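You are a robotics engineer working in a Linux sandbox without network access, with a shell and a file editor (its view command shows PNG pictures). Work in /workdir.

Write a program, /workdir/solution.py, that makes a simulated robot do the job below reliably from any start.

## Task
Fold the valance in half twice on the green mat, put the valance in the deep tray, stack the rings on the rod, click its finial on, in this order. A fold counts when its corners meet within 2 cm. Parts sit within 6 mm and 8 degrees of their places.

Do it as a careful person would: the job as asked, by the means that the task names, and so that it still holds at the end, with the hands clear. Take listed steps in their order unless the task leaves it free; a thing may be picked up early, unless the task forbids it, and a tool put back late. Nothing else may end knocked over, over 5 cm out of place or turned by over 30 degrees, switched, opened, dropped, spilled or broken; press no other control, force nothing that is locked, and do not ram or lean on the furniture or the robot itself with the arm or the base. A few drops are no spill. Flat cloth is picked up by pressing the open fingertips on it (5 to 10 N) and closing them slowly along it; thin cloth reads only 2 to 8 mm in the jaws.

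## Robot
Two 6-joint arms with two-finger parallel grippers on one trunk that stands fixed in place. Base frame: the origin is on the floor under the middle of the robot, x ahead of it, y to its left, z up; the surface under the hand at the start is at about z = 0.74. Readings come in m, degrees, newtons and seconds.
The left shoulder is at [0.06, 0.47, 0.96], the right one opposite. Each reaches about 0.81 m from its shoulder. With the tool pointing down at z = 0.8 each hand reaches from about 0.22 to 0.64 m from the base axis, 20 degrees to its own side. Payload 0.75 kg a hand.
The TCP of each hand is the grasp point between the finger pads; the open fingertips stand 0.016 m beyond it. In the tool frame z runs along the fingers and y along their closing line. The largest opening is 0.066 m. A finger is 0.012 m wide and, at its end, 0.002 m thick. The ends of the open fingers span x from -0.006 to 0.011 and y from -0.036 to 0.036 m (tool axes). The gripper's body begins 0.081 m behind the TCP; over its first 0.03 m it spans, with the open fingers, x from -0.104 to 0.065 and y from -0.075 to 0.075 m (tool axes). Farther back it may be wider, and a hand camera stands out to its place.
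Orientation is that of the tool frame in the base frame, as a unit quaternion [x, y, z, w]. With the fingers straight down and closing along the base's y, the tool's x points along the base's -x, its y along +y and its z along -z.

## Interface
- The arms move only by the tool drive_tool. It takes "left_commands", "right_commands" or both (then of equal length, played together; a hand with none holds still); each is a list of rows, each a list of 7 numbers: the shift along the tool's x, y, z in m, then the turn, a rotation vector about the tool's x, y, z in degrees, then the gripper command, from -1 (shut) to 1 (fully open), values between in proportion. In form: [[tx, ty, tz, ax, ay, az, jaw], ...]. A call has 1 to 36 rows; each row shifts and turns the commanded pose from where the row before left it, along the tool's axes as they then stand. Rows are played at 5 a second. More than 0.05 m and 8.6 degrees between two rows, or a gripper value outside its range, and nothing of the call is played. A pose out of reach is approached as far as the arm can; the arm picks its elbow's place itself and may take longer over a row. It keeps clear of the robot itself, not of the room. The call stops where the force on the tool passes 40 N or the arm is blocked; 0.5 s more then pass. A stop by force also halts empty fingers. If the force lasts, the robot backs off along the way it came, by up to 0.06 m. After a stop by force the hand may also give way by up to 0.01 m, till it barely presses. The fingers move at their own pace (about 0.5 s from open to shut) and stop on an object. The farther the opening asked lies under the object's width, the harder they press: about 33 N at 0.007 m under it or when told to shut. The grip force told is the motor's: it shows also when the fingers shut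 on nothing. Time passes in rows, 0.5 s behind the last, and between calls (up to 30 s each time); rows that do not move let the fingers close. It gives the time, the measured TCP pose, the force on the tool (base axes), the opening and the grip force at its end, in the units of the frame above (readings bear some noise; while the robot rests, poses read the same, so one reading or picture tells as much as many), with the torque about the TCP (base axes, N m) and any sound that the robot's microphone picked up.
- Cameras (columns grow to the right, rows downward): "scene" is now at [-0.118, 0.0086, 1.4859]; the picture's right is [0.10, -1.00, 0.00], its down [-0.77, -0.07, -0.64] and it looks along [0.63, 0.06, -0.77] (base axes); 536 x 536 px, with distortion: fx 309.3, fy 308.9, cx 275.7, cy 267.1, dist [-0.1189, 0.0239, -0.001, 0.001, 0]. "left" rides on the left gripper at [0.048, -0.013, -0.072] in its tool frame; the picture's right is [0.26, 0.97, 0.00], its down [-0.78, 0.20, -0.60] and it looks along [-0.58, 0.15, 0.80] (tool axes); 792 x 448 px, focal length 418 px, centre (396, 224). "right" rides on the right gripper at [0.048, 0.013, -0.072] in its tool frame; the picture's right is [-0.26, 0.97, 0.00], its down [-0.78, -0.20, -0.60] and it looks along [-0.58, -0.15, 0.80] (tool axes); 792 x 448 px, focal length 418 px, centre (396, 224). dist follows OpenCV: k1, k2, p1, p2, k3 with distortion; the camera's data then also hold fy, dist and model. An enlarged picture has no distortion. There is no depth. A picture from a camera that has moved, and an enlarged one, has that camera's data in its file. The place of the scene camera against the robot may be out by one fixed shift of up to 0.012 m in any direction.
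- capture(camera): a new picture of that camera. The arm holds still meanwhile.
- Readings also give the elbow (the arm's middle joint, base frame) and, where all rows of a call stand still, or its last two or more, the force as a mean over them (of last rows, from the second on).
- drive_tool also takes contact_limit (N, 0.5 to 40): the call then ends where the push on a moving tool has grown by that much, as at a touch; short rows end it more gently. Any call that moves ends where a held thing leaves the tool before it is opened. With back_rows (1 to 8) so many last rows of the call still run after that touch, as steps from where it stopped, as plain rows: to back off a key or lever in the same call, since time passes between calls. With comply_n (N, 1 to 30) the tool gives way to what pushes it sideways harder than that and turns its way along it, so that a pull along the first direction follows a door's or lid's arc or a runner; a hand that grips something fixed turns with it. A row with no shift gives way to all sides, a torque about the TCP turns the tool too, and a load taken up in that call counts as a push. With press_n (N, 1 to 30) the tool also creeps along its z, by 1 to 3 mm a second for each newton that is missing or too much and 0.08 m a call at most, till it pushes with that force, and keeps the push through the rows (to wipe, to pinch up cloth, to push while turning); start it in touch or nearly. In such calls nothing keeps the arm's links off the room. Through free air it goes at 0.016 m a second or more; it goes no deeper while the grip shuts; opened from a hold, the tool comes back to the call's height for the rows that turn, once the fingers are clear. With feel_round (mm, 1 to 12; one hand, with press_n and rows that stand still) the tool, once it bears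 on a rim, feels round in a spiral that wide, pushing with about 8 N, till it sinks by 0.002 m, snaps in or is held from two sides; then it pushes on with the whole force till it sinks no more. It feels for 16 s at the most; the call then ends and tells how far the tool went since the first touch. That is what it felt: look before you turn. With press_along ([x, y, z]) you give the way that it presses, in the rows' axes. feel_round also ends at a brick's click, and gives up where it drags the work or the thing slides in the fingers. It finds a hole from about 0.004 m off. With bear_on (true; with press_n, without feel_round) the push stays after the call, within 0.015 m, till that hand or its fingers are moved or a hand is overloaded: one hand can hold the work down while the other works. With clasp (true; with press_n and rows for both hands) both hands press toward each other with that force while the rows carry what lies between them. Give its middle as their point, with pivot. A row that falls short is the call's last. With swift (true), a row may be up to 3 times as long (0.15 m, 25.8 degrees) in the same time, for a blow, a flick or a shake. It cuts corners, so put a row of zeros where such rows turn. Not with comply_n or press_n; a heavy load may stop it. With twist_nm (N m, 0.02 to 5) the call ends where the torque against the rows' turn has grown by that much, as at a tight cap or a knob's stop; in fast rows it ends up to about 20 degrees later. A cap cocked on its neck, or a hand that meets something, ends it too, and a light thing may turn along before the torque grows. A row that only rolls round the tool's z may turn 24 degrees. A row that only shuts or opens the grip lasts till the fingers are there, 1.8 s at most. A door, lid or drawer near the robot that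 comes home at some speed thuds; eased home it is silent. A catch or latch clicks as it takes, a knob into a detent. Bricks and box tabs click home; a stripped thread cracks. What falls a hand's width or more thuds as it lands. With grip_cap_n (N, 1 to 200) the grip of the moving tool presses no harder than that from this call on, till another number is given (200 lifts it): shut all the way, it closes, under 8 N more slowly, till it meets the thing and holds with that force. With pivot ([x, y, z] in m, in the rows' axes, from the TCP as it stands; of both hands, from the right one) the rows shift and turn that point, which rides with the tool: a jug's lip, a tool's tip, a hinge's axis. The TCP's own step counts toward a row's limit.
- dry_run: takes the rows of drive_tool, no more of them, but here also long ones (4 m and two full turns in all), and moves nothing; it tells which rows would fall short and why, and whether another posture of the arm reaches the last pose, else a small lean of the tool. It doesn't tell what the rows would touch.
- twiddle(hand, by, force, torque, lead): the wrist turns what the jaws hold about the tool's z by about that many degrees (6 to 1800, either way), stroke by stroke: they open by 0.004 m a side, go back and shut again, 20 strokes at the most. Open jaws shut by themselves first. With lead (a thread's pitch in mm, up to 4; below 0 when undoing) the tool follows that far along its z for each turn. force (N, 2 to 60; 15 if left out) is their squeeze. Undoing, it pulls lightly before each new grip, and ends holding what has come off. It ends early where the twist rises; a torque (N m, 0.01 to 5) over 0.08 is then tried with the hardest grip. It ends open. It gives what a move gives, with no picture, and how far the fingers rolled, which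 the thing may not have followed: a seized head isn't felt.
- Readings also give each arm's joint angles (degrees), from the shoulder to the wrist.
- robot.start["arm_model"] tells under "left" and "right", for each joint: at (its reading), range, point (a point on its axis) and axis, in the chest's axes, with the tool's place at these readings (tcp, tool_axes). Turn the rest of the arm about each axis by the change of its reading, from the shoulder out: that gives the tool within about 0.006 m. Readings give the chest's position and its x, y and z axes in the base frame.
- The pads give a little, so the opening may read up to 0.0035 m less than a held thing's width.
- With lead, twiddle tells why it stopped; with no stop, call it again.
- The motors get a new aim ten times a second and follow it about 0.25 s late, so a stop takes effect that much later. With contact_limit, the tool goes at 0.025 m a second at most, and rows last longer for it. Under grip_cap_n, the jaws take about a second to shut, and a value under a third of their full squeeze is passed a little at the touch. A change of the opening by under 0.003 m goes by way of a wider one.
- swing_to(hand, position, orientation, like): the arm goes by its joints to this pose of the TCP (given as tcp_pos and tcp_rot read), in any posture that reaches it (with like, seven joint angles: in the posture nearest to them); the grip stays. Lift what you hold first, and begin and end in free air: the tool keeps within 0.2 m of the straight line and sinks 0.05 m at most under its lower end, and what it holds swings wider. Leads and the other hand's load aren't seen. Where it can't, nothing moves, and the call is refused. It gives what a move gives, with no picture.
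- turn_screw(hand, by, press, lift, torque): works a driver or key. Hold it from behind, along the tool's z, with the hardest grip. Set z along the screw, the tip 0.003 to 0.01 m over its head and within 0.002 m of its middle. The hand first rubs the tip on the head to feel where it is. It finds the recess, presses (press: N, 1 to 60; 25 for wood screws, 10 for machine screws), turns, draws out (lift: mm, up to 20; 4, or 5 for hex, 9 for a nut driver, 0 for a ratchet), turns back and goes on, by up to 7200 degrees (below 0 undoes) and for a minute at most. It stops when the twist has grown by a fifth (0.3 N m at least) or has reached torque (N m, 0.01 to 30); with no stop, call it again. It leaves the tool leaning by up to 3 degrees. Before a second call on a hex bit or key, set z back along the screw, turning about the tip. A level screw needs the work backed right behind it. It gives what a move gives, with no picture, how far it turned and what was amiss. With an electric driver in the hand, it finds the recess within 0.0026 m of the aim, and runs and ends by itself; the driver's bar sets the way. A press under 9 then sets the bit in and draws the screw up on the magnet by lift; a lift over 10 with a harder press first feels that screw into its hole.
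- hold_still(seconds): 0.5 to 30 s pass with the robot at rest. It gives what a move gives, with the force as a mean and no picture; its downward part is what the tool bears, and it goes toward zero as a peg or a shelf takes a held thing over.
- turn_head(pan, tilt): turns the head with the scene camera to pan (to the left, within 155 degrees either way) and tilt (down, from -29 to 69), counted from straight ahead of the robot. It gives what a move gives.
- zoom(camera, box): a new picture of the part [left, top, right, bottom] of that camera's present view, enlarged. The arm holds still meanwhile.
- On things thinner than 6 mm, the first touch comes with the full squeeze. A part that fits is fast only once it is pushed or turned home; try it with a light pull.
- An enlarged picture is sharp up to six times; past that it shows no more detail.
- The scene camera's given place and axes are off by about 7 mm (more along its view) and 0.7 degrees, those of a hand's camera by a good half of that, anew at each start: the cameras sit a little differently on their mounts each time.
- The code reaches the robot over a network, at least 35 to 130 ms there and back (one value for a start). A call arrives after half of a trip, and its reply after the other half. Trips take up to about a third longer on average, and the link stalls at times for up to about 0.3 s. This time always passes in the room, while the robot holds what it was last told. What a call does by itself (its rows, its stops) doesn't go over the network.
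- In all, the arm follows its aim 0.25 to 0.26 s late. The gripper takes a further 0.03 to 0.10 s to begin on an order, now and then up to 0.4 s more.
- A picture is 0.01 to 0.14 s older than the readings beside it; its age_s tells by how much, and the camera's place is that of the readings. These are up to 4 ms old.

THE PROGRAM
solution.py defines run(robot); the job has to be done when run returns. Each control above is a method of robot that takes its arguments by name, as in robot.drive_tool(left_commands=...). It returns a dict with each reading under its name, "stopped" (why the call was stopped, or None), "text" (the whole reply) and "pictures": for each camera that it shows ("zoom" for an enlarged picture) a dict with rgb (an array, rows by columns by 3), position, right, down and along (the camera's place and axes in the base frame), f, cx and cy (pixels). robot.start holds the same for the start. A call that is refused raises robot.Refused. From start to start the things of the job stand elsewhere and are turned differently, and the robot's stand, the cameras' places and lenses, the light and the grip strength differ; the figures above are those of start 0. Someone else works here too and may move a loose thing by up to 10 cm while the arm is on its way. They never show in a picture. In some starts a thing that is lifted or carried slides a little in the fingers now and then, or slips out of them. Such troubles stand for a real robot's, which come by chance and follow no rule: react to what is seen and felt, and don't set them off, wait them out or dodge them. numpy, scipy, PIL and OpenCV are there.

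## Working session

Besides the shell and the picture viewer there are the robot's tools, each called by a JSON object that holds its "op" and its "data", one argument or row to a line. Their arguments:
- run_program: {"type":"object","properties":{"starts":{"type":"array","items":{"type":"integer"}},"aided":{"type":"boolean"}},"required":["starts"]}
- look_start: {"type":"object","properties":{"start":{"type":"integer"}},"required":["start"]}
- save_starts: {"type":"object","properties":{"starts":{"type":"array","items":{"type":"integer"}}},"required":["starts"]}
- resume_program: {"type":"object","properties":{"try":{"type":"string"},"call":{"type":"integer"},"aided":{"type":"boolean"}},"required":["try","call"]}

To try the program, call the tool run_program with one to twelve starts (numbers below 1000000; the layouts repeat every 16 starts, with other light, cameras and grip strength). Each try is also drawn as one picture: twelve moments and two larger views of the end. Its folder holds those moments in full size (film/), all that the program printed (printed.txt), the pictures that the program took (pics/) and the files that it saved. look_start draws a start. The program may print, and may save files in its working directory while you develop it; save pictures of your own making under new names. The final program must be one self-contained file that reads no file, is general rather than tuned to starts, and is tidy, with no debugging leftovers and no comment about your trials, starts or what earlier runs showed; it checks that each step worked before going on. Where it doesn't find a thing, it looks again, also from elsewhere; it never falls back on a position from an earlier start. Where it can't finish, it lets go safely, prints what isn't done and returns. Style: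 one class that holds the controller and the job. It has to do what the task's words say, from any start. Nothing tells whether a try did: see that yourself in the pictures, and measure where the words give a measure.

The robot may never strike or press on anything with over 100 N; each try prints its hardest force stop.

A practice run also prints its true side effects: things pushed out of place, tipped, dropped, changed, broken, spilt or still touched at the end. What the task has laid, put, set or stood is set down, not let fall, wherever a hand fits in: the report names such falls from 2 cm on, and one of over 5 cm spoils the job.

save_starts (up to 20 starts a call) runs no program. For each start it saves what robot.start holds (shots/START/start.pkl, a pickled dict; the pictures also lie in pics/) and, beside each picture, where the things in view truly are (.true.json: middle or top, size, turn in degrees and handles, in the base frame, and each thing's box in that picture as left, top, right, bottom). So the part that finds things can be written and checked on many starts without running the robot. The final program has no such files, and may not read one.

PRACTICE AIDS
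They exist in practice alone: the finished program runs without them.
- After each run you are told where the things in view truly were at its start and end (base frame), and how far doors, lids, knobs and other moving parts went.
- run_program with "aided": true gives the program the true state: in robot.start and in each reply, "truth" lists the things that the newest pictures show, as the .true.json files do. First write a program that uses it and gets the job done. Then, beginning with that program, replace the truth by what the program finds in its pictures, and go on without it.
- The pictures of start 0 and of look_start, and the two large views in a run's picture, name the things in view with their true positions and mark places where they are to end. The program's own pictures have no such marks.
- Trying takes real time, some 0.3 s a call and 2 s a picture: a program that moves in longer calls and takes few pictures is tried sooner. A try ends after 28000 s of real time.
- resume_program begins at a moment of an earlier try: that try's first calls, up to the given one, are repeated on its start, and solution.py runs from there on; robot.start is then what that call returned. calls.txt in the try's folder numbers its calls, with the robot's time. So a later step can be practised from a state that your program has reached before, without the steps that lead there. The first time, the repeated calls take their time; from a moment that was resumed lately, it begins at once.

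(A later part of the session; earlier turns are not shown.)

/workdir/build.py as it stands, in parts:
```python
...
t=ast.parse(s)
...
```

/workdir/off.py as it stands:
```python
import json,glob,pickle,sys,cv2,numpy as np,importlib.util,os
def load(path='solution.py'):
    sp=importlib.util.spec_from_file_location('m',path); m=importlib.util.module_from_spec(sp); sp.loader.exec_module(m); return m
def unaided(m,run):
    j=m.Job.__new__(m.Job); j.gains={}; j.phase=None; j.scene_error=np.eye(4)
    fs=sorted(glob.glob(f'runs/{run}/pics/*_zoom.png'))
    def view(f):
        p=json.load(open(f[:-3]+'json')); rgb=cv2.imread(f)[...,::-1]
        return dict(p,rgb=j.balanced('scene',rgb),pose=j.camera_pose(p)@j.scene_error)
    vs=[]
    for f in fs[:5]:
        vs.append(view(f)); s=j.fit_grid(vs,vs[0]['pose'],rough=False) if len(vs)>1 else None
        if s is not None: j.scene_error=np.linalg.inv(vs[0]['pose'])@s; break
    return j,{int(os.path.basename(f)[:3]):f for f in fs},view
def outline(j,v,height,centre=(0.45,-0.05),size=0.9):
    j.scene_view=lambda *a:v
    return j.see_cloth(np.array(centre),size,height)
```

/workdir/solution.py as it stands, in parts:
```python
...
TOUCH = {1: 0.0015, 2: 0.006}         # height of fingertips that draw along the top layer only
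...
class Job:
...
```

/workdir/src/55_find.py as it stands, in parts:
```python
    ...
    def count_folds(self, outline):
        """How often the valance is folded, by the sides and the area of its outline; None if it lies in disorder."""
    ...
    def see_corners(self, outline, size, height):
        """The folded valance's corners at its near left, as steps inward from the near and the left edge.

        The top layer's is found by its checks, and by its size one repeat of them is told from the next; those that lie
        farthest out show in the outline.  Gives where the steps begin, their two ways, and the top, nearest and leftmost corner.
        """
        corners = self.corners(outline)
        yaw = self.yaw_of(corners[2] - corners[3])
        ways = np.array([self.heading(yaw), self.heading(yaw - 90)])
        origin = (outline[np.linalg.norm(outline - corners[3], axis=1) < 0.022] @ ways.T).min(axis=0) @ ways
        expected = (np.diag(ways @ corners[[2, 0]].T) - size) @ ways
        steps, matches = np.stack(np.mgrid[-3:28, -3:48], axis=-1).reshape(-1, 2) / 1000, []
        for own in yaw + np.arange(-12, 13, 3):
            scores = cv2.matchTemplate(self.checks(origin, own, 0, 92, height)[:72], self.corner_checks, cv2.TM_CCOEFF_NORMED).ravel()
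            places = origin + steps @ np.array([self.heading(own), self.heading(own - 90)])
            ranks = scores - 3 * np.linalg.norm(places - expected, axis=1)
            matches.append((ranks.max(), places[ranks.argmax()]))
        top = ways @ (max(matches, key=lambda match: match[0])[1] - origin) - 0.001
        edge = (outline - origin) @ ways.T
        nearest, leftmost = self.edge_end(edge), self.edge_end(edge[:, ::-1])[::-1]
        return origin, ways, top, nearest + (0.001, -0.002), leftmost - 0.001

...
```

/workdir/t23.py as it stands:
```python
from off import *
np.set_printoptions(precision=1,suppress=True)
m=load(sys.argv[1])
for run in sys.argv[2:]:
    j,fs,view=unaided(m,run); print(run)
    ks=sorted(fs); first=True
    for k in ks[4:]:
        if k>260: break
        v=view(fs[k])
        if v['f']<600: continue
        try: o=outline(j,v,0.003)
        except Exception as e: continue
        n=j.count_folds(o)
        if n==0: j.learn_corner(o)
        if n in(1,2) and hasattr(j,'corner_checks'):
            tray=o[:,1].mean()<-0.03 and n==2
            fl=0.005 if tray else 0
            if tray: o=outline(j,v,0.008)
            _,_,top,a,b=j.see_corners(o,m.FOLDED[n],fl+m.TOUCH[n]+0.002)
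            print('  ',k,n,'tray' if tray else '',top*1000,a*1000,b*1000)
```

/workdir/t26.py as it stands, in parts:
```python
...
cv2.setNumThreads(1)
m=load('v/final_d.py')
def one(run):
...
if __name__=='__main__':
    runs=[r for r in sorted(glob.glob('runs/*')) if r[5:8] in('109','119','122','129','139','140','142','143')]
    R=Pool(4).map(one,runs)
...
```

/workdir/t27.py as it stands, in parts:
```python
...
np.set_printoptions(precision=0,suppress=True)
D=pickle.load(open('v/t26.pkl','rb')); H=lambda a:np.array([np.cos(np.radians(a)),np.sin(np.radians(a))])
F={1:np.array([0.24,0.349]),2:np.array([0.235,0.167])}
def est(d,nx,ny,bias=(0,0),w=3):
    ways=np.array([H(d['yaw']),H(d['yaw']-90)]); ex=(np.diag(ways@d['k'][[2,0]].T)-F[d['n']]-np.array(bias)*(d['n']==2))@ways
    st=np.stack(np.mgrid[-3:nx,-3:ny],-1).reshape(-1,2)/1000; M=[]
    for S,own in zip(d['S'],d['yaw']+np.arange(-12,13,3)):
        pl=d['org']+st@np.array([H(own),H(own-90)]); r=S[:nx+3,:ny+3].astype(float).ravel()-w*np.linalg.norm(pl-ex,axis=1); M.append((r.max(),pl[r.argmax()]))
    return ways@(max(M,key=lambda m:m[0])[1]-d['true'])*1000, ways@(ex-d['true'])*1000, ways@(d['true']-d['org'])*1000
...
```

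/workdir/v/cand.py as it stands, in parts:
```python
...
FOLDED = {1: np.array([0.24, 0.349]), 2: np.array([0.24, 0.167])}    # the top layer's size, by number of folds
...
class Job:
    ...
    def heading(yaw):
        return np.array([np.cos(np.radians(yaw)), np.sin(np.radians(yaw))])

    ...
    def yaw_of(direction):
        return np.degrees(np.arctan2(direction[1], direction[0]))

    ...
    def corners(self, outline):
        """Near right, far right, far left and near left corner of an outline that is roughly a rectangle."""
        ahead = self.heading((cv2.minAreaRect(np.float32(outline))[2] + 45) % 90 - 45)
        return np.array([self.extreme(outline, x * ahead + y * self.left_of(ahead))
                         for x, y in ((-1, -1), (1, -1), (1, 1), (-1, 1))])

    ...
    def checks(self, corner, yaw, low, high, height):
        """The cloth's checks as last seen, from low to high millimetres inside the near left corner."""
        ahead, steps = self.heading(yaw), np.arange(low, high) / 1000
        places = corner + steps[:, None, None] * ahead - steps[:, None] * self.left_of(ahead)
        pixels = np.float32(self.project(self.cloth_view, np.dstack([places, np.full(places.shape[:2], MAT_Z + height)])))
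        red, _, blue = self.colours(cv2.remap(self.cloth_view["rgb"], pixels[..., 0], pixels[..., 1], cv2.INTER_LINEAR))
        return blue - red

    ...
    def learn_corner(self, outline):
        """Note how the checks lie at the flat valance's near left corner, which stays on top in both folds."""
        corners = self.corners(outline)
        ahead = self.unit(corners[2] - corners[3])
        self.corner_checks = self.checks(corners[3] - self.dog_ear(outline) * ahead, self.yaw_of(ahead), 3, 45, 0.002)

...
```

{"op": "resume_program", "data": {
  "try": "139_start481",
  "call": 44,
  "aided": true
}}

```text
start 481: the program ran to its end; ended at 280 s after 135 calls; force stops 0; side effects: none; picture: runs/144_start481/film.png
truly, at the start (base frame, m): valance middle [0.434, 0.011, 0.746], its own corners [[0.379, -0.011, 0.742], [0.331, -0.235, 0.745], [0.425, 0.037, 0.754], [0.553, 0.255, 0.742]], 60% lying open; green mat top [0.612, 0.019, 0.74], turned -90.0 degrees; order tray top [0.424, -0.368, 0.745], turned -87.0 degrees; curtain ring rod middle [0.518, 0.31, 0.785], turned -88.0 degrees; curtain ring middle [0.314, 0.291, 0.75], turned 15.0 degrees; curtain ring middle [0.425, 0.269, 0.75], turned -77.0 degrees; curtain ring middle [0.403, 0.347, 0.75], turned -133.0 degrees; curtain ring middle [0.417, 0.468, 0.745], turned -103.0 degrees; curtain ring middle [0.626, 0.293, 0.745], turned 119.0 degrees; ball finial middle [0.306, 0.545, 0.755], turned 1.0 degrees; curtain ring tray middle [0.35, 0.316, 0.744], turned -91.0 degrees; deep tray middle [0.424, -0.368, 0.755], turned -87.0 degrees
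truly, at the end (base frame, m): valance middle [0.377, 0.109, 0.744], its own corners [[0.257, 0.177, 0.741], [0.265, 0.196, 0.745], [0.245, 0.174, 0.742], [0.262, 0.187, 0.743]], 27% lying open; green mat top [0.612, 0.019, 0.74], turned -90.0 degrees; order tray top [0.424, -0.368, 0.745], turned -87.0 degrees; curtain ring rod middle [0.518, 0.31, 0.785], turned -88.0 degrees; curtain ring middle [0.314, 0.291, 0.75], turned 15.0 degrees; curtain ring middle [0.425, 0.269, 0.75], turned -77.0 degrees; curtain ring middle [0.403, 0.347, 0.75], turned -133.0 degrees; curtain ring middle [0.417, 0.468, 0.745], turned -103.0 degrees; curtain ring middle [0.626, 0.293, 0.745], turned 119.0 degrees; ball finial middle [0.306, 0.545, 0.755], turned 1.0 degrees; curtain ring tray middle [0.35, 0.316, 0.744], turned -91.0 degrees; deep tray middle [0.424, -0.368, 0.755], turned -87.0 degrees; bobbin case middle [0.35, -0.62, 0.747], turned -90.0 degrees; hem guide middle [0.275, -0.664, 0.748], turned -90.0 degrees; bobbin cover middle [0.445, -0.625, 0.758], turned -90.0 degrees; wound bobbin middle [0.35, -0.69, 0.746], turned -90.0 degrees
```

```bash
cd /workdir; grep -E '^(TRUTH|lead|top|pinched|SLIP|bare|FAILED|DONE)' runs/144_start481/log.txt | cut -c1-150 | head -30; cat > t28.py <<'E'
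from off import *
from scipy import ndimage
np.set_printoptions(precision=1,suppress=True)
m=load('v/cand.py'); j,fs,view=unaided(m,'141_start491')
j.learn_corner(outline(j,view(fs[48]),0.003))
for k in(171,187):
    o=outline(j,view(fs[k]),0.008); c=j.corners(o); yaw=j.yaw_of(c[2]-c[3]); ways=np.array([j.heading(yaw),j.heading(yaw-90)])
    org=(o[np.linalg.norm(o-c[3],axis=1)<0.022]@ways.T).min(axis=0)@ways
    print(k,'expected',((np.diag(ways@c[[2,0]].T)-m.FOLDED[2])-ways@org)*1000)
    for d in(6,9,12,15,18):
        S=cv2.matchTemplate(j.checks(org,yaw+d,0,96,0.013),j.corner_checks,cv2.TM_CCOEFF_NORMED)
        pk=np.argwhere((S==ndimage.maximum_filter(S,9))&(S>0.5))
        print(d,[(np.round(ways@((p-3)@np.array([j.heading(yaw+d),j.heading(yaw+d-90)]))).astype(int).tolist(),round(float(S[tuple(p)]),2)) for p in pk])
E
python3 t28.py
```

```text
TRUTH open [[258, -126, 1], [733, -124, 5], [665, 204, 5], [311, 210, 1]] top 0.761 open 0.91 gaps [475, 354, 524, 340, 335, 538]
lead 45.85837954971039
TRUTH open [[256, -130, 1], [725, -111, 5], [643, 218, 6], [283, 208, 1]] top 0.761 open 0.91 gaps [469, 360, 520, 339, 339, 545]
lead 28.300301122907168
pinched #57 t=86 [('l', [499.0, 209.0, 0.0], 7.2, 2.6, 9.0), ('r', [496.0, -112.0, 2.0], 10.2, 2.4, 8.7)]
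TRUTH f1 [[269, -151, 3], [273, -142, 1], [269, 212, 1], [270, 199, 3]] top 0.753 open 0.51 gaps [10, 13, 363, 350, 354, 341]
TRUTH f1 [[269, -151, 3], [273, -142, 1], [269, 212, 1], [270, 199, 3]] top 0.753 open 0.51 gaps [10, 13, 363, 350, 354, 341]
top 1 [ 1. 39.] [ 1.5 -1. ] [ 0.5 -1. ] [40.2  1.   1.5] False 0
TRUTH f1 [[263, -142, 3], [272, -141, 1], [270, 213, 1], [277, 209, 3]] top 0.756 open 0.52 gaps [9, 8, 355, 351, 354, 350]
top 1 [ 7.4 29.5] [ 2.5 -1. ] [ 1.5 -1. ] [31.3  1.   1.5] False 0
TRUTH f1 [[259, -135, 4], [271, -139, 1], [271, 214, 1], [283, 216, 2]] top 0.757 open 0.51 gaps [13, 12, 349, 352, 353, 355]
top 1 [10.6 26.6] [2.5 1.6] [16.6 -1. ] [28.5 14.3  1.5] False 0
TRUTH f1 [[254, -127, 2], [271, -137, 1], [273, 217, 1], [289, 223, 2]] top 0.758 open 0.51 gaps [20, 17, 345, 352, 354, 360]
top 1 [14.8  2.8] [2.3 6.7] [19.4 -1. ] [13.5 18.8  1.5] False 0
TRUTH f1 [[253, -124, 2], [269, -135, 1], [269, 215, 1], [284, 222, 1]] top 0.759 open 0.52 gaps [19, 17, 339, 347, 350, 357]
top 1 [13.8  2.8] [1.6 7.5] [17.9 -1. ] [13.4 18.4  2.5] False 1
TRUTH f1 [[251, -122, 2], [268, -133, 1], [268, 213, 1], [279, 220, 1]] top 0.76 open 0.51 gaps [20, 13, 335, 343, 346, 353]
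top 1 [10.8  3.6] [1.8 8.2] [13.2 -0.3] [10.5 14.2  2.5] False 1
bare 0.011
pinched #121 t=195 [('r', [263.0, 55.0, 2.0], 5.5, 2.4, 8.8), ('l', [484.0, 34.0, 2.0], 2.8, 2.4, 7.6)]
TRUTH f2 [[265, 178, 1], [278, 197, 5], [255, 170, 2], [276, 180, 3]] top 0.769 open 0.27 gaps [23, 23, 13, 11, 36, 17]
TRUTH f2 [[265, 178, 1], [278, 197, 5], [255, 170, 2], [276, 180, 3]] top 0.769 open 0.27 gaps [23, 23, 13, 11, 36, 17]
TRUTH f2 [[261, 175, 1], [270, 194, 5], [250, 167, 3], [272, 177, 4]] top 0.769 open 0.27 gaps [21, 24, 14, 12, 34, 17]
TRUTH f2 [[254, 170, 1], [262, 190, 5], [244, 162, 3], [265, 173, 4]] top 0.769 open 0.28 gaps [22, 24, 13, 12, 33, 17]
top 2 [ 6.2 22.7] [-10.4  27.8] [9.1 0.9] [23.  33.2  6. ] False 0
TRUTH f2 [[254, 171, 1], [262, 191, 5], [242, 163, 2], [260, 175, 3]] top 0.767 open 0.27 gaps [22, 22, 14, 7, 35, 16]
top 2 [ 2.1 19.9] [-12.6  27.1] [10.3 -0.3] [22.9 35.7  7. ] False 1
TRUTH f2 [[254, 171, 1], [262, 190, 6], [242, 163, 1], [259, 175, 3]] top 0.767 open 0.27 gaps [21, 21, 14, 7, 34, 16]
top 2 [ 1.1 19.9] [-12.6  27.2] [11.4 -0.2] [23.6 36.3  5.5] False 2
TRUTH f2 [[254, 173, 1], [262, 192, 6], [243, 168, 2], [260, 179, 3]] top 0.767 open 0.27 gaps [21, 20, 12, 9, 31, 13]
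171 expected [10.7  7.3]
6 [([5, 34], 0.83), ([24, 4], 0.64), ([27, 29], 0.81), ([46, 2], 0.68), ([51, 25], 0.86), ([54, 46], 0.55)]
9 [([3, 35], 0.91), ([23, 4], 0.71), ([27, 30], 0.89), ([46, 3], 0.75), ([50, 27], 0.92)]
12 [([5, 36], 0.91), ([26, 31], 0.94), ([22, 7], 0.76), ([49, 27], 0.95), ([45, 5], 0.81)]
15 [([7, 37], 0.52), ([26, 34], 0.96), ([22, 8], 0.79), ([48, 30], 0.96), ([44, 6], 0.86)]
18 [([24, 35], 0.94), ([21, 9], 0.78), ([48, 31], 0.93), ([43, 7], 0.87), ([39, -16], 0.51)]
187 expected [ 6.3 28.1]
6 [([-3, 3], 0.5), ([1, 34], 0.66), ([21, 30], 0.79), ([21, 4], 0.88), ([44, 26], 0.84), ([47, 46], 0.52), ([43, 2], 0.91)]
9 [([20, 31], 0.88), ([19, 5], 0.86), ([43, 27], 0.91), ([42, 4], 0.91)]
12 [([19, 33], 0.93), ([18, 6], 0.8), ([42, 29], 0.95), ([41, 6], 0.88)]
15 [([19, 34], 0.96), ([17, 9], 0.72), ([41, 30], 0.96), ([40, 7], 0.83), ([60, 27], 0.55)]
18 [([18, 35], 0.95), ([16, 11], 0.64), ([41, 31], 0.94), ([39, 8], 0.76), ([39, -16], 0.52), ([63, 28], 0.86)]
```

```bash
cd /workdir; sed -i "s#^m=load('v/final_d.py')#m=load('v/cand.py')#; s#in('109','119','122','129','139','140','142','143')#in('144','142')#; s#v/t26.pkl#v/t26b.pkl#" t26.py; python3 t26.py >/dev/null; cat > t29.py <<'E'
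exec(open('t27.py').read().split('for n,tray')[0])
from scipy import ndimage
D2=pickle.load(open('v/t26b.pkl','rb'))
for x in D2:
    S=x['S'].astype(float); a=S[:,:31,:31].max(); b=S[:,:31,31:51].max()
    print(x['f'][-12:],x['n'],'narrow err',est(x,28,28,(0.005,0))[0],'wide',est(x,28,48,(0.005,0))[0],'true',est(x,28,28)[2],round(a,2),round(b,2))
d=np.array([(x['S'][:,:31,:31].max(),x['S'][:,:31,31:51].max()) for x in D if x['n']==2],float); np.set_printoptions(precision=2)
print(np.percentile(d[:,0],[0,1,5,50]),np.percentile(d[:,1]-d[:,0],[50,95,99,100]))
E
python3 t29.py
```

```text
start470/s05 1 narrow err [0. 1.] wide [0. 1.] true [ 2. 12.] 0.94 0.89
start470/s06 1 narrow err [0. 1.] wide [0. 1.] true [ 1. 12.] 0.94 0.88
start470/s07 1 narrow err [-0.  2.] wide [-0.  2.] true [5. 8.] 0.92 0.86
start470/s08 2 narrow err [-2.  1.] wide [-2.  1.] true [21.  1.] 0.9 0.88
start470/s09 2 narrow err [-2.  1.] wide [-2.  1.] true [21.  3.] 0.89 0.87
start470/s10 2 narrow err [-0.  1.] wide [-0.  1.] true [13.  3.] 0.91 0.88
start481/s05 1 narrow err [-2.  3.] wide [-1. 27.] true [ 4. 13.] 0.83 0.89
start481/s06 1 narrow err [-2.  3.] wide [-2.  3.] true [ 4. 13.] 0.83 0.89
start481/s07 1 narrow err [-1.  2.] wide [-2. 26.] true [10.  4.] 0.84 0.89
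start481/s08 1 narrow err [-4.  4.] wide [-4.  4.] true [15.  1.] 0.89 0.89
start481/s09 1 narrow err [-3.  3.] wide [-3.  3.] true [19. -0.] 0.89 0.87
start481/s10 1 narrow err [-3.  4.] wide [-3.  4.] true [18. -0.] 0.88 0.87
start481/s11 1 narrow err [-1.  3.] wide [-1.  3.] true [14. -0.] 0.88 0.88
start481/s12 2 narrow err [-3.  4.] wide [-3.  4.] true [ 9. 19.] 0.88 0.89
start481/s13 2 narrow err [-3.  4.] wide [-3.  4.] true [ 9. 19.] 0.88 0.88
start481/s14 2 narrow err [-4.  4.] wide [-4.  4.] true [10. 20.] 0.88 0.88
start481/s15 2 narrow err [-4.  4.] wide [-4.  4.] true [11. 19.] 0.87 0.88
start481/s16 2 narrow err [-3.  4.] wide [-3.  4.] true [ 6. 17.] 0.86 0.88
start481/s17 2 narrow err [-2.  4.] wide [-2.  4.] true [11. 16.] 0.86 0.88
start481/s18 2 narrow err [-3.  5.] wide [-3.  5.] true [20. 13.] 0.87 0.88
start481/s19 2 narrow err [-2.  4.] wide [-2.  4.] true [20.  6.] 0.87 0.88
start481/s20 2 narrow err [-3.  4.] wide [-3.  4.] true [20.  7.] 0.87 0.89
[0.89 0.95 0.98 0.99] [-0.01 -0.    0.    0.  ]
```

```bash
cd /workdir; python3 - <<'E'
s=open('/workdir/src/55_find.py').read()
old='''            ranks = scores - 3 * np.linalg.norm(places - expected, axis=1)
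'''
assert old in s
s=s.replace(old,'''            ranks = scores - 3 * np.linalg.norm(places - expected, axis=1) - 0.07 * (steps[:, 1] > 0.0275)   # seldom so far in
''')
open('/workdir/src/55_find.py','w').write(s)
E
python3 build.py; cp solution.py v/final_e.py; rm -rf v/src_e; cp -r src v/src_e; python3 t23.py v/final_e.py 141_start491 | tail -8 ; python3 - <<'E'
from off import *
np.set_printoptions(precision=0,suppress=True)
m=load('v/final_e.py'); j=m.Job.__new__(m.Job)
for f in sorted(glob.glob('runs/144_start481/s*_cloth.pkl')):
    v,tr,off=pickle.load(open(f,'rb')); t=[x for x in tr if x['name']=='valance'][0]; c=np.array(t['own_corners'])+off
    o=outline(j,v,0.003,np.array(t['centre'][:2]),0.7); n=j.count_folds(o)
    if n==0: j.learn_corner(o)
    elif n:
        org,ways,top,a,b=j.see_corners(o,m.FOLDED[n],m.TOUCH[n]+0.002); print((org+top@ways-c[3,:2])*1000,end=' ')
E
grep -n -i -E 'note|checkpoint|self\.st\(|pickle|open\(|truth' solution.py
```

```text
unused methods []
unused constants []
missing set()
1478 lines; longest 137
   143 2  [13. 11.] [ 1.3 14.1] [10.6 -1. ]
   170 2 tray [25.1 30.3] [1.  8.5] [15.3 -0.7]
   171 2 tray [25.1 30.3] [1.  8.4] [14.4 -0.7]
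   179 2 tray [24.3 31.4] [1.1 8.4] [13.5 -0.6]
   187 2 tray [18.2 31.7] [1.4 8.1] [13.9 -0.7]
   195 2 tray [15.5  3.3] [1.4 7.1] [ 7.9 -0.4]
   196 2 tray [15.3 32.3] [1.3 7.9] [ 7.8 -0.6]
   205 2 tray [15.4 28.2] [1.6 2.8] [7.2 0.8]
[-3. -2.] [-3. -2.] [-2. -1.] [ -4. -26.] [-4. -2.] [-4. -3.] [-2. -2.] [-4. -3.] [-4. -3.] [-5. -3.] [-4. -4.] [-4. -3.] [-2. -3.] [-4. -4.] [-3. -3.] [-3. -3.] 789:        """Note how the checks lie at the flat valance's near left corner, which stays on top in both folds."""
896:        """Note how the two hands hold the cloth, to carry it as on a bar.  Gives the bar's middle and direction."""
1156:        """Park the left hand and note the rod, the rings on it, the small tray, the wall and the loose parts."""
```

{"op": "run_program", "data": {
  "starts": [496,497,498,499,500,501,502,503,504,505,506,507]
}}

```text
start 496: the program ran to its end; ended at 407 s after 278 calls; force stops 0; side effects: none; picture: runs/145_start496/film.png
truly, at the start (base frame, m): valance middle [0.434, 0.061, 0.746], its own corners [[0.379, 0.039, 0.742], [0.331, -0.185, 0.745], [0.425, 0.087, 0.754], [0.553, 0.305, 0.742]], 60% lying open; green mat top [0.612, 0.069, 0.74], turned -90.0 degrees; order tray top [0.427, -0.34, 0.745], turned -102.0 degrees; curtain ring rod middle [0.562, 0.37, 0.785], turned -88.0 degrees; curtain ring middle [0.291, 0.534, 0.745], turned 118.0 degrees; curtain ring middle [0.272, 0.398, 0.75], turned 27.0 degrees; curtain ring middle [0.337, 0.41, 0.75], turned -87.0 degrees; curtain ring middle [0.424, 0.552, 0.745], turned 167.0 degrees; curtain ring middle [0.554, 0.462, 0.745], turned -69.0 degrees; ball finial middle [0.478, 0.454, 0.755], turned -60.0 degrees; curtain ring tray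 middle [0.337, 0.375, 0.744], turned -87.0 degrees; deep tray middle [0.427, -0.34, 0.755], turned -102.0 degrees
truly, at the end (base frame, m): valance middle [0.43, -0.341, 0.749], its own corners [[0.326, -0.24, 0.746], [0.331, -0.244, 0.748], [0.329, -0.235, 0.749], [0.331, -0.251, 0.753]], 26% lying open; green mat top [0.612, 0.069, 0.74], turned -90.0 degrees; order tray top [0.429, -0.345, 0.745], turned -102.0 degrees; curtain ring rod middle [0.562, 0.37, 0.785], turned -88.0 degrees; curtain ring middle [0.562, 0.37, 0.793], turned 97.0 degrees; curtain ring middle [0.563, 0.37, 0.803], turned 36.0 degrees; curtain ring middle [0.561, 0.37, 0.782], turned -68.0 degrees; curtain ring middle [0.56, 0.371, 0.772], turned 146.0 degrees; curtain ring middle [0.562, 0.371, 0.761], turned -50.0 degrees; ball finial middle [0.562, 0.37, 0.834], turned -72.0 degrees; curtain ring tray middle [0.337, 0.375, 0.744], turned -87.0 degrees; hem guide middle [0.275, -0.614, 0.748], turned -90.0 degrees; bobbin case middle [0.35, -0.57, 0.747], turned -90.0 degrees; deep tray middle [0.429, -0.345, 0.755], turned -102.0 degrees; wound bobbin middle [0.35, -0.64, 0.746], turned -90.0 degrees; bobbin cover middle [0.445, -0.575, 0.758], turned -90.0 degrees

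start 497: the program ran to its end; ended at 429 s after 292 calls; force stops 0; side effects: none; picture: runs/145_start497/film.png
truly, at the start (base frame, m): valance middle [0.434, 0.011, 0.746], its own corners [[0.379, -0.011, 0.742], [0.331, -0.235, 0.745], [0.425, 0.037, 0.754], [0.553, 0.255, 0.742]], 60% lying open; green mat top [0.612, 0.019, 0.74], turned -90.0 degrees; order tray top [0.424, -0.368, 0.745], turned -87.0 degrees; curtain ring rod middle [0.518, 0.31, 0.785], turned -88.0 degrees; curtain ring middle [0.314, 0.291, 0.75], turned 15.0 degrees; curtain ring middle [0.425, 0.269, 0.75], turned -77.0 degrees; curtain ring middle [0.403, 0.347, 0.75], turned -133.0 degrees; curtain ring middle [0.417, 0.468, 0.745], turned -103.0 degrees; curtain ring middle [0.626, 0.293, 0.745], turned 119.0 degrees; ball finial middle [0.306, 0.545, 0.755], turned 1.0 degrees; curtain ring tray middle [0.35, 0.316, 0.744], turned -91.0 degrees; deep tray middle [0.424, -0.368, 0.755], turned -87.0 degrees
truly, at the end (base frame, m): valance middle [0.419, -0.373, 0.749], its own corners [[0.29, -0.308, 0.748], [0.292, -0.313, 0.749], [0.293, -0.304, 0.749], [0.297, -0.318, 0.753]], 26% lying open; green mat top [0.612, 0.019, 0.74], turned -90.0 degrees; order tray top [0.422, -0.37, 0.745], turned -88.0 degrees; curtain ring rod middle [0.518, 0.31, 0.785], turned -88.0 degrees; curtain ring middle [0.518, 0.311, 0.803], turned 35.0 degrees; curtain ring middle [0.517, 0.31, 0.782], turned -45.0 degrees; curtain ring middle [0.517, 0.31, 0.793], turned -133.0 degrees; curtain ring middle [0.518, 0.31, 0.772], turned -123.0 degrees; curtain ring middle [0.517, 0.31, 0.761], turned 118.0 degrees; ball finial middle [0.518, 0.31, 0.834], turned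 -19.0 degrees; curtain ring tray middle [0.35, 0.316, 0.744], turned -91.0 degrees; deep tray middle [0.422, -0.37, 0.755], turned -88.0 degrees; bobbin case middle [0.35, -0.62, 0.747], turned -90.0 degrees; hem guide middle [0.275, -0.664, 0.748], turned -90.0 degrees; bobbin cover middle [0.445, -0.625, 0.758], turned -90.0 degrees; wound bobbin middle [0.35, -0.69, 0.746], turned -90.0 degrees

start 498: the program ran to its end; ended at 391 s after 262 calls; force stops 0; side effects: none; picture: runs/145_start498/film.png
truly, at the start (base frame, m): valance middle [0.434, 0.012, 0.746], its own corners [[0.379, -0.011, 0.742], [0.331, -0.234, 0.745], [0.425, 0.038, 0.754], [0.553, 0.255, 0.742]], 60% lying open; green mat top [0.612, 0.019, 0.74], turned -90.0 degrees; order tray top [0.403, -0.368, 0.745], turned -88.0 degrees; curtain ring rod middle [0.515, 0.31, 0.785], turned -90.0 degrees; curtain ring middle [0.314, 0.296, 0.75], turned 159.0 degrees; curtain ring middle [0.361, 0.484, 0.745], turned -103.0 degrees; curtain ring middle [0.489, 0.515, 0.745], turned -98.0 degrees; curtain ring middle [0.4, 0.371, 0.75], turned 6.0 degrees; curtain ring middle [0.564, 0.398, 0.745], turned 35.0 degrees; ball finial middle [0.256, 0.357, 0.76], turned 80.0 degrees; curtain ring tray middle [0.333, 0.324, 0.744], turned -88.0 degrees; deep tray middle [0.403, -0.368, 0.755], turned -88.0 degrees
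truly, at the end (base frame, m): valance middle [0.407, -0.373, 0.749], its own corners [[0.287, -0.293, 0.746], [0.297, -0.291, 0.749], [0.291, -0.285, 0.751], [0.294, -0.298, 0.753]], 26% lying open; green mat top [0.612, 0.019, 0.74], turned -90.0 degrees; order tray top [0.406, -0.372, 0.745], turned -88.0 degrees; curtain ring rod middle [0.515, 0.31, 0.785], turned -90.0 degrees; curtain ring middle [0.515, 0.311, 0.803], turned 169.0 degrees; curtain ring middle [0.514, 0.312, 0.793], turned -123.0 degrees; curtain ring middle [0.514, 0.311, 0.772], turned -128.0 degrees; curtain ring middle [0.513, 0.312, 0.782], turned 36.0 degrees; curtain ring middle [0.514, 0.311, 0.761], turned -34.0 degrees; ball finial middle [0.515, 0.31, 0.834], turned 60.0 degrees; curtain ring tray middle [0.333, 0.324, 0.744], turned -88.0 degrees; deep tray middle [0.406, -0.372, 0.755], turned -88.0 degrees; bobbin case middle [0.35, -0.62, 0.747], turned -90.0 degrees; hem guide middle [0.275, -0.664, 0.748], turned -90.0 degrees; bobbin cover middle [0.445, -0.625, 0.758], turned -90.0 degrees; wound bobbin middle [0.35, -0.69, 0.746], turned -90.0 degrees

start 499: the program ran to its end; ended at 636 s after 472 calls; force stops 1, the hardest at 47 N; side effects: cr finial on the floor; picture: runs/145_start499/film.png
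truly, at the start (base frame, m): valance middle [0.434, 0.011, 0.746], its own corners [[0.379, -0.011, 0.742], [0.331, -0.235, 0.745], [0.425, 0.037, 0.754], [0.553, 0.255, 0.742]], 60% lying open; green mat top [0.612, 0.019, 0.74], turned -90.0 degrees; order tray top [0.405, -0.377, 0.745], turned -94.0 degrees; curtain ring rod middle [0.578, 0.329, 0.785], turned 2.0 degrees; curtain ring middle [0.475, 0.334, 0.745], turned -103.0 degrees; curtain ring middle [0.293, 0.354, 0.75], turned -135.0 degrees; curtain ring middle [0.377, 0.345, 0.75], turned 83.0 degrees; curtain ring middle [0.345, 0.507, 0.745], turned -121.0 degrees; curtain ring middle [0.486, 0.406, 0.745], turned -55.0 degrees; ball finial middle [0.347, 0.269, 0.76], turned -165.0 degrees; curtain ring tray middle [0.328, 0.318, 0.744], turned -85.0 degrees; deep tray middle [0.405, -0.377, 0.755], turned -94.0 degrees
truly, at the end (base frame, m): valance middle [0.404, -0.374, 0.749], its own corners [[0.285, -0.293, 0.746], [0.295, -0.288, 0.749], [0.289, -0.284, 0.751], [0.288, -0.295, 0.751]], 26% lying open; green mat top [0.612, 0.019, 0.74], turned -90.0 degrees; order tray top [0.409, -0.378, 0.745], turned -94.0 degrees; curtain ring rod middle [0.578, 0.329, 0.785], turned 2.0 degrees; curtain ring middle [0.578, 0.328, 0.772], turned -97.0 degrees; curtain ring middle [0.579, 0.331, 0.803], turned -110.0 degrees; curtain ring middle [0.578, 0.329, 0.782], turned 130.0 degrees; curtain ring middle [0.579, 0.33, 0.793], turned -145.0 degrees; curtain ring middle [0.578, 0.329, 0.761], turned -100.0 degrees; curtain ring tray middle [0.328, 0.318, 0.744], turned -85.0 degrees; deep tray middle [0.409, -0.378, 0.755], turned -94.0 degrees; bobbin case middle [0.35, -0.62, 0.747],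 turned -90.0 degrees; hem guide middle [0.275, -0.664, 0.748], turned -90.0 degrees; bobbin cover middle [0.445, -0.625, 0.758], turned -90.0 degrees; wound bobbin middle [0.35, -0.69, 0.746], turned -90.0 degrees; thread guide post middle [0.51, -0.62, 0.766], turned -90.0 degrees
Not done: click the finial on (the finial is not clicked on).

start 500: the program ran to its end; ended at 369 s after 256 calls; force stops 0; side effects: none; picture: runs/145_start500/film.png
truly, at the start (base frame, m): valance middle [0.434, 0.011, 0.746], its own corners [[0.379, -0.011, 0.742], [0.331, -0.235, 0.745], [0.425, 0.037, 0.754], [0.553, 0.255, 0.742]], 60% lying open; green mat top [0.612, 0.019, 0.74], turned -90.0 degrees; curtain ring rod middle [0.509, 0.308, 0.785], turned -93.0 degrees; curtain ring middle [0.266, 0.476, 0.745], turned 109.0 degrees; curtain ring middle [0.514, 0.398, 0.745], turned -169.0 degrees; curtain ring middle [0.595, 0.374, 0.745], turned -69.0 degrees; curtain ring middle [0.309, 0.332, 0.75], turned -82.0 degrees; curtain ring middle [0.349, 0.44, 0.745], turned 33.0 degrees; ball finial middle [0.427, 0.483, 0.755], turned 74.0 degrees; curtain ring tray middle [0.319, 0.312, 0.744], turned -89.0 degrees
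truly, at the end (base frame, m): valance middle [0.414, -0.393, 0.749], its own corners [[0.292, -0.313, 0.746], [0.3, -0.313, 0.748], [0.298, -0.306, 0.75], [0.301, -0.318, 0.753]], 26% lying open; green mat top [0.612, 0.019, 0.74], turned -90.0 degrees; order tray top [0.416, -0.395, 0.745], turned -90.0 degrees; curtain ring rod middle [0.509, 0.308, 0.785], turned -93.0 degrees; curtain ring middle [0.508, 0.309, 0.803], turned 91.0 degrees; curtain ring middle [0.508, 0.307, 0.772], turned -127.0 degrees; curtain ring middle [0.509, 0.308, 0.761], turned -108.0 degrees; curtain ring middle [0.508, 0.307, 0.793], turned -72.0 degrees; curtain ring middle [0.508, 0.308, 0.782], turned 26.0 degrees; ball finial middle [0.509, 0.308, 0.834], turned 57.0 degrees; curtain ring tray middle [0.319, 0.312, 0.744], turned -89.0 degrees; deep tray middle [0.416, -0.395, 0.755], turned -90.0 degrees; bobbin case middle [0.35, -0.62, 0.747], turned -90.0 degrees; hem guide middle [0.275, -0.664, 0.748], turned -90.0 degrees; bobbin cover middle [0.445, -0.625, 0.758], turned -90.0 degrees; wound bobbin middle [0.35, -0.69, 0.746], turned -90.0 degrees

start 501: the program ran to its end; ended at 444 s after 307 calls; force stops 0; side effects: none; picture: runs/145_start501/film.png
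truly, at the start (base frame, m): valance middle [0.434, 0.012, 0.746], its own corners [[0.379, -0.011, 0.742], [0.331, -0.234, 0.745], [0.425, 0.038, 0.754], [0.553, 0.255, 0.742]], 60% lying open; green mat top [0.612, 0.019, 0.74], turned -90.0 degrees; order tray top [0.449, -0.379, 0.745], turned -82.0 degrees; curtain ring rod middle [0.546, 0.359, 0.785], turned -87.0 degrees; curtain ring middle [0.371, 0.455, 0.745], turned -76.0 degrees; curtain ring middle [0.284, 0.34, 0.75], turned -44.0 degrees; curtain ring middle [0.39, 0.335, 0.75], turned -100.0 degrees; curtain ring middle [0.304, 0.263, 0.75], turned -14.0 degrees; curtain ring middle [0.315, 0.565, 0.745], turned -18.0 degrees; ball finial middle [0.418, 0.263, 0.76], turned -94.0 degrees; curtain ring tray middle [0.349, 0.303, 0.744], turned -94.0 degrees; deep tray middle [0.449, -0.379, 0.755], turned -82.0 degrees
truly, at the end (base frame, m): valance middle [0.45, -0.379, 0.749], its own corners [[0.318, -0.323, 0.746], [0.324, -0.318, 0.749], [0.32, -0.308, 0.75], [0.326, -0.319, 0.754]], 26% lying open; green mat top [0.612, 0.019, 0.74], turned -90.0 degrees; order tray top [0.453, -0.384, 0.745], turned -83.0 degrees; curtain ring rod middle [0.543, 0.36, 0.785], turned -87.0 degrees; curtain ring middle [0.542, 0.361, 0.772], turned -99.0 degrees; curtain ring middle [0.544, 0.359, 0.803], turned -26.0 degrees; curtain ring middle [0.541, 0.36, 0.761], turned -81.0 degrees; curtain ring middle [0.543, 0.36, 0.793], turned 24.0 degrees; curtain ring middle [0.544, 0.36, 0.782], turned -121.0 degrees; ball finial middle [0.543, 0.36, 0.834], turned -76.0 degrees; curtain ring tray middle [0.349, 0.303, 0.744], turned -94.0 degrees; bobbin case middle [0.35, -0.62, 0.747], turned -90.0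 degrees; hem guide middle [0.275, -0.664, 0.748], turned -90.0 degrees; deep tray middle [0.453, -0.384, 0.755], turned -83.0 degrees; bobbin cover middle [0.445, -0.625, 0.758], turned -90.0 degrees; wound bobbin middle [0.35, -0.69, 0.746], turned -90.0 degrees

start 502: the program ran to its end; ended at 376 s after 271 calls; force stops 0; side effects: none; picture: runs/145_start502/film.png
truly, at the start (base frame, m): valance middle [0.484, 0.111, 0.746], its own corners [[0.429, 0.089, 0.742], [0.381, -0.135, 0.745], [0.475, 0.137, 0.754], [0.603, 0.355, 0.742]], 60% lying open; green mat top [0.662, 0.119, 0.74], turned -90.0 degrees; order tray top [0.496, -0.274, 0.745], turned -95.0 degrees; curtain ring rod middle [0.617, 0.416, 0.785], turned -116.0 degrees; curtain ring middle [0.311, 0.45, 0.75], turned -90.0 degrees; curtain ring middle [0.484, 0.541, 0.745], turned -103.0 degrees; curtain ring middle [0.311, 0.38, 0.75], turned -69.0 degrees; curtain ring middle [0.364, 0.548, 0.745], turned -85.0 degrees; curtain ring middle [0.575, 0.513, 0.745], turned 91.0 degrees; ball finial middle [0.436, 0.362, 0.76], turned -115.0 degrees; curtain ring tray middle [0.38, 0.414, 0.744], turned -90.0 degrees; deep tray middle [0.496, -0.274, 0.755], turned -95.0 degrees
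truly, at the end (base frame, m): valance middle [0.502, -0.272, 0.749], its own corners [[0.394, -0.175, 0.746], [0.401, -0.177, 0.749], [0.4, -0.171, 0.751], [0.401, -0.182, 0.753]], 26% lying open; green mat top [0.662, 0.119, 0.74], turned -90.0 degrees; order tray top [0.494, -0.271, 0.745], turned -95.0 degrees; curtain ring rod middle [0.556, 0.435, 0.785], turned -113.0 degrees; curtain ring middle [0.556, 0.434, 0.803], turned -64.0 degrees; curtain ring middle [0.555, 0.434, 0.772], turned -115.0 degrees; curtain ring middle [0.556, 0.434, 0.793], turned -30.0 degrees; curtain ring middle [0.556, 0.433, 0.782], turned -99.0 degrees; curtain ring middle [0.556, 0.435, 0.761], turned 65.0 degrees; ball finial middle [0.556, 0.435, 0.834], turned -99.0 degrees; curtain ring tray middle [0.38, 0.414, 0.744], turned -90.0 degrees; hem guide middle [0.325, -0.564, 0.748], turned -90.0 degrees; bobbin case middle [0.4, -0.52, 0.747], turned -90.0 degrees; wound bobbin middle [0.4, -0.59, 0.746], turned -90.0 degrees; guide thumb nut middle [0.32, -0.655, 0.745], turned -90.0 degrees; bobbin cover middle [0.495, -0.525, 0.758], turned -90.0 degrees

start 503: the program ran to its end; ended at 461 s after 305 calls; force stops 0; side effects: none; picture: runs/145_start503/film.png
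truly, at the start (base frame, m): valance middle [0.483, 0.062, 0.746], its own corners [[0.429, 0.039, 0.742], [0.381, -0.184, 0.745], [0.475, 0.088, 0.754], [0.603, 0.306, 0.742]], 60% lying open; green mat top [0.662, 0.069, 0.74], turned -90.0 degrees; order tray top [0.481, -0.342, 0.745], turned -92.0 degrees; curtain ring rod middle [0.572, 0.379, 0.785], turned -83.0 degrees; curtain ring middle [0.331, 0.412, 0.75], turned -101.0 degrees; curtain ring middle [0.53, 0.566, 0.745], turned -132.0 degrees; curtain ring middle [0.535, 0.462, 0.745], turned -94.0 degrees; curtain ring middle [0.406, 0.329, 0.75], turned 119.0 degrees; curtain ring middle [0.435, 0.403, 0.75], turned 25.0 degrees; ball finial middle [0.68, 0.358, 0.755], turned -26.0 degrees; curtain ring tray middle [0.381, 0.369, 0.744], turned -101.0 degrees; deep tray middle [0.481, -0.342, 0.755], turned -92.0 degrees
truly, at the end (base frame, m): valance middle [0.478, -0.344, 0.749], its own corners [[0.36, -0.258, 0.746], [0.359, -0.276, 0.75], [0.357, -0.267, 0.751], [0.365, -0.27, 0.757]], 26% lying open; green mat top [0.662, 0.069, 0.74], turned -90.0 degrees; order tray top [0.477, -0.344, 0.745], turned -92.0 degrees; curtain ring rod middle [0.572, 0.379, 0.785], turned -83.0 degrees; curtain ring middle [0.57, 0.378, 0.803], turned -91.0 degrees; curtain ring middle [0.571, 0.379, 0.772], turned -152.0 degrees; curtain ring middle [0.57, 0.379, 0.761], turned -74.0 degrees; curtain ring middle [0.571, 0.378, 0.793], turned 129.0 degrees; curtain ring middle [0.571, 0.379, 0.782], turned -35.0 degrees; ball finial middle [0.572, 0.379, 0.834], turned -25.0 degrees; curtain ring tray middle [0.381, 0.369, 0.744], turned -101.0 degrees; hem guide middle [0.325, -0.614, 0.748], turned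 -90.0 degrees; bobbin case middle [0.4, -0.57, 0.747], turned -90.0 degrees; deep tray middle [0.477, -0.344, 0.755], turned -92.0 degrees; wound bobbin middle [0.4, -0.64, 0.746], turned -90.0 degrees; bobbin cover middle [0.495, -0.575, 0.758], turned -90.0 degrees

start 504: the program ran to its end; ended at 438 s after 302 calls; force stops 0; side effects: none; picture: runs/145_start504/film.png
truly, at the start (base frame, m): valance middle [0.434, 0.011, 0.746], its own corners [[0.379, -0.011, 0.742], [0.331, -0.235, 0.745], [0.425, 0.037, 0.754], [0.553, 0.255, 0.742]], 60% lying open; green mat top [0.612, 0.019, 0.74], turned -90.0 degrees; order tray top [0.408, -0.383, 0.745], turned -94.0 degrees; curtain ring rod middle [0.54, 0.323, 0.785], turned 154.0 degrees; curtain ring middle [0.257, 0.482, 0.745], turned 117.0 degrees; curtain ring middle [0.287, 0.323, 0.75], turned -134.0 degrees; curtain ring middle [0.357, 0.378, 0.75], turned -92.0 degrees; curtain ring middle [0.295, 0.394, 0.75], turned -119.0 degrees; curtain ring middle [0.587, 0.468, 0.745], turned -23.0 degrees; ball finial middle [0.404, 0.302, 0.76], turned -78.0 degrees; curtain ring tray middle [0.354, 0.343, 0.744], turned -92.0 degrees; deep tray middle [0.408, -0.383, 0.755], turned -94.0 degrees
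truly, at the end (base frame, m): valance middle [0.411, -0.382, 0.749], its own corners [[0.295, -0.292, 0.746], [0.302, -0.293, 0.75], [0.304, -0.288, 0.751], [0.303, -0.303, 0.756]], 26% lying open; green mat top [0.612, 0.019, 0.74], turned -90.0 degrees; order tray top [0.406, -0.386, 0.745], turned -94.0 degrees; curtain ring rod middle [0.54, 0.323, 0.785], turned 154.0 degrees; curtain ring middle [0.541, 0.323, 0.803], turned 100.0 degrees; curtain ring middle [0.541, 0.321, 0.793], turned -121.0 degrees; curtain ring middle [0.539, 0.322, 0.772], turned -83.0 degrees; curtain ring middle [0.54, 0.322, 0.782], turned -55.0 degrees; curtain ring middle [0.54, 0.321, 0.761], turned -38.0 degrees; ball finial middle [0.54, 0.323, 0.834], turned -65.0 degrees; curtain ring tray middle [0.354, 0.343, 0.744], turned -92.0 degrees; deep tray middle [0.406, -0.386, 0.755], turned -94.0 degrees; bobbin case middle [0.35, -0.62, 0.747], turned -90.0 degrees; hem guide middle [0.275, -0.664, 0.748], turned -90.0 degrees; bobbin cover middle [0.445, -0.625, 0.758], turned -90.0 degrees; wound bobbin middle [0.35, -0.69, 0.746], turned -90.0 degrees

start 505: the program ran to its end; ended at 404 s after 284 calls; force stops 0; side effects: none; picture: runs/145_start505/film.png
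truly, at the start (base frame, m): valance middle [0.434, 0.012, 0.746], its own corners [[0.379, -0.011, 0.742], [0.331, -0.234, 0.745], [0.425, 0.038, 0.754], [0.553, 0.255, 0.742]], 60% lying open; green mat top [0.612, 0.019, 0.74], turned -90.0 degrees; order tray top [0.433, -0.38, 0.745], turned -98.0 degrees; curtain ring rod middle [0.514, 0.314, 0.785], turned -89.0 degrees; curtain ring middle [0.412, 0.452, 0.745], turned -120.0 degrees; curtain ring middle [0.328, 0.283, 0.75], turned 123.0 degrees; curtain ring middle [0.358, 0.569, 0.745], turned 171.0 degrees; curtain ring middle [0.52, 0.408, 0.745], turned -6.0 degrees; curtain ring middle [0.613, 0.26, 0.745], turned -108.0 degrees; ball finial middle [0.257, 0.308, 0.76], turned -91.0 degrees; curtain ring tray middle [0.341, 0.322, 0.744], turned -94.0 degrees
truly, at the end (base frame, m): valance middle [0.428, -0.379, 0.749], its own corners [[0.317, -0.285, 0.746], [0.327, -0.283, 0.748], [0.324, -0.278, 0.75], [0.323, -0.29, 0.755]], 27% lying open; green mat top [0.612, 0.019, 0.74], turned -90.0 degrees; order tray top [0.431, -0.381, 0.745], turned -98.0 degrees; curtain ring rod middle [0.514, 0.314, 0.785], turned -89.0 degrees; curtain ring middle [0.513, 0.314, 0.782], turned -139.0 degrees; curtain ring middle [0.513, 0.314, 0.803], turned 154.0 degrees; curtain ring middle [0.513, 0.315, 0.793], turned 63.0 degrees; curtain ring middle [0.514, 0.313, 0.772], turned 25.0 degrees; curtain ring middle [0.514, 0.313, 0.761], turned -107.0 degrees; ball finial middle [0.514, 0.314, 0.834], turned -99.0 degrees; curtain ring tray middle [0.341, 0.322, 0.744], turned -94.0 degrees; deep tray middle [0.431, -0.381, 0.755], turned -98.0 degrees; bobbin case middle [0.35, -0.62, 0.747], turned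 -90.0 degrees; hem guide middle [0.275, -0.664, 0.748], turned -90.0 degrees; bobbin cover middle [0.445, -0.625, 0.758], turned -90.0 degrees; wound bobbin middle [0.35, -0.69, 0.746], turned -90.0 degrees

start 506: the program ran to its end; ended at 423 s after 281 calls; force stops 0; side effects: none; picture: runs/145_start506/film.png
truly, at the start (base frame, m): valance middle [0.434, 0.111, 0.746], its own corners [[0.379, 0.089, 0.742], [0.331, -0.135, 0.745], [0.425, 0.137, 0.754], [0.553, 0.355, 0.742]], 60% lying open; green mat top [0.612, 0.119, 0.74], turned -90.0 degrees; order tray top [0.423, -0.28, 0.745], turned -83.0 degrees; curtain ring rod middle [0.515, 0.41, 0.785], turned -90.0 degrees; curtain ring middle [0.393, 0.452, 0.75], turned -167.0 degrees; curtain ring middle [0.272, 0.369, 0.75], turned -84.0 degrees; curtain ring middle [0.336, 0.447, 0.75], turned -84.0 degrees; curtain ring middle [0.271, 0.567, 0.745], turned 139.0 degrees; curtain ring middle [0.544, 0.495, 0.745], turned -46.0 degrees; ball finial middle [0.446, 0.615, 0.755], turned -19.0 degrees; curtain ring tray middle [0.338, 0.412, 0.744], turned -84.0 degrees; deep tray middle [0.423, -0.28, 0.755], turned -83.0 degrees
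truly, at the end (base frame, m): valance middle [0.421, -0.288, 0.749], its own corners [[0.293, -0.214, 0.746], [0.3, -0.225, 0.749], [0.297, -0.217, 0.751], [0.299, -0.226, 0.753]], 26% lying open; green mat top [0.612, 0.119, 0.74], turned -90.0 degrees; order tray top [0.422, -0.281, 0.745], turned -83.0 degrees; curtain ring rod middle [0.515, 0.41, 0.785], turned -90.0 degrees; curtain ring middle [0.514, 0.41, 0.772], turned -175.0 degrees; curtain ring middle [0.513, 0.409, 0.793], turned -71.0 degrees; curtain ring middle [0.513, 0.411, 0.782], turned -71.0 degrees; curtain ring middle [0.513, 0.409, 0.803], turned 112.0 degrees; curtain ring middle [0.515, 0.409, 0.761], turned 17.0 degrees; ball finial middle [0.515, 0.41, 0.834], turned -41.0 degrees; curtain ring tray middle [0.338, 0.412, 0.744], turned -84.0 degrees; hem guide middle [0.275, -0.564, 0.748], turned -90.0 degrees; bobbin case middle [0.35, -0.52, 0.747], turned -90.0 degrees; wound bobbin middle [0.35, -0.59, 0.746], turned -90.0 degrees; bobbin cover middle [0.445, -0.525, 0.758], turned -90.0 degrees; guide thumb nut middle [0.27, -0.655, 0.745], turned -90.0 degrees

start 507: the program ran to its end; ended at 443 s after 302 calls; force stops 0; side effects: none; picture: runs/145_start507/film.png
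truly, at the start (base frame, m): valance middle [0.434, 0.011, 0.746], its own corners [[0.379, -0.011, 0.742], [0.331, -0.235, 0.745], [0.425, 0.037, 0.754], [0.553, 0.255, 0.742]], 60% lying open; green mat top [0.612, 0.019, 0.74], turned -90.0 degrees; order tray top [0.428, -0.372, 0.745], turned -94.0 degrees; curtain ring rod middle [0.569, 0.324, 0.785], turned 2.0 degrees; curtain ring middle [0.308, 0.503, 0.745], turned 86.0 degrees; curtain ring middle [0.259, 0.285, 0.75], turned -83.0 degrees; curtain ring middle [0.252, 0.367, 0.75], turned 97.0 degrees; curtain ring middle [0.482, 0.349, 0.745], turned 53.0 degrees; curtain ring middle [0.546, 0.498, 0.745], turned -42.0 degrees; ball finial middle [0.325, 0.295, 0.76], turned -115.0 degrees; curtain ring tray middle [0.324, 0.329, 0.744], turned -83.0 degrees; deep tray middle [0.428, -0.372, 0.755], turned -94.0 degrees
truly, at the end (base frame, m): valance middle [0.43, -0.376, 0.749], its own corners [[0.314, -0.287, 0.748], [0.318, -0.293, 0.749], [0.316, -0.286, 0.751], [0.319, -0.299, 0.753]], 26% lying open; green mat top [0.612, 0.019, 0.74], turned -90.0 degrees; order tray top [0.433, -0.371, 0.745], turned -95.0 degrees; curtain ring rod middle [0.569, 0.324, 0.785], turned 2.0 degrees; curtain ring middle [0.569, 0.324, 0.782], turned 61.0 degrees; curtain ring middle [0.57, 0.322, 0.793], turned -88.0 degrees; curtain ring middle [0.57, 0.324, 0.803], turned 171.0 degrees; curtain ring middle [0.571, 0.322, 0.772], turned 58.0 degrees; curtain ring middle [0.569, 0.322, 0.761], turned -59.0 degrees; ball finial middle [0.569, 0.324, 0.834], turned -101.0 degrees; curtain ring tray middle [0.324, 0.329, 0.744], turned -83.0 degrees; deep tray middle [0.433, -0.371, 0.755], turned -95.0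 degrees; bobbin case middle [0.35, -0.62, 0.747], turned -90.0 degrees; hem guide middle [0.275, -0.664, 0.748], turned -90.0 degrees; bobbin cover middle [0.445, -0.625, 0.758], turned -90.0 degrees; wound bobbin middle [0.35, -0.69, 0.746], turned -90.0 degrees
```

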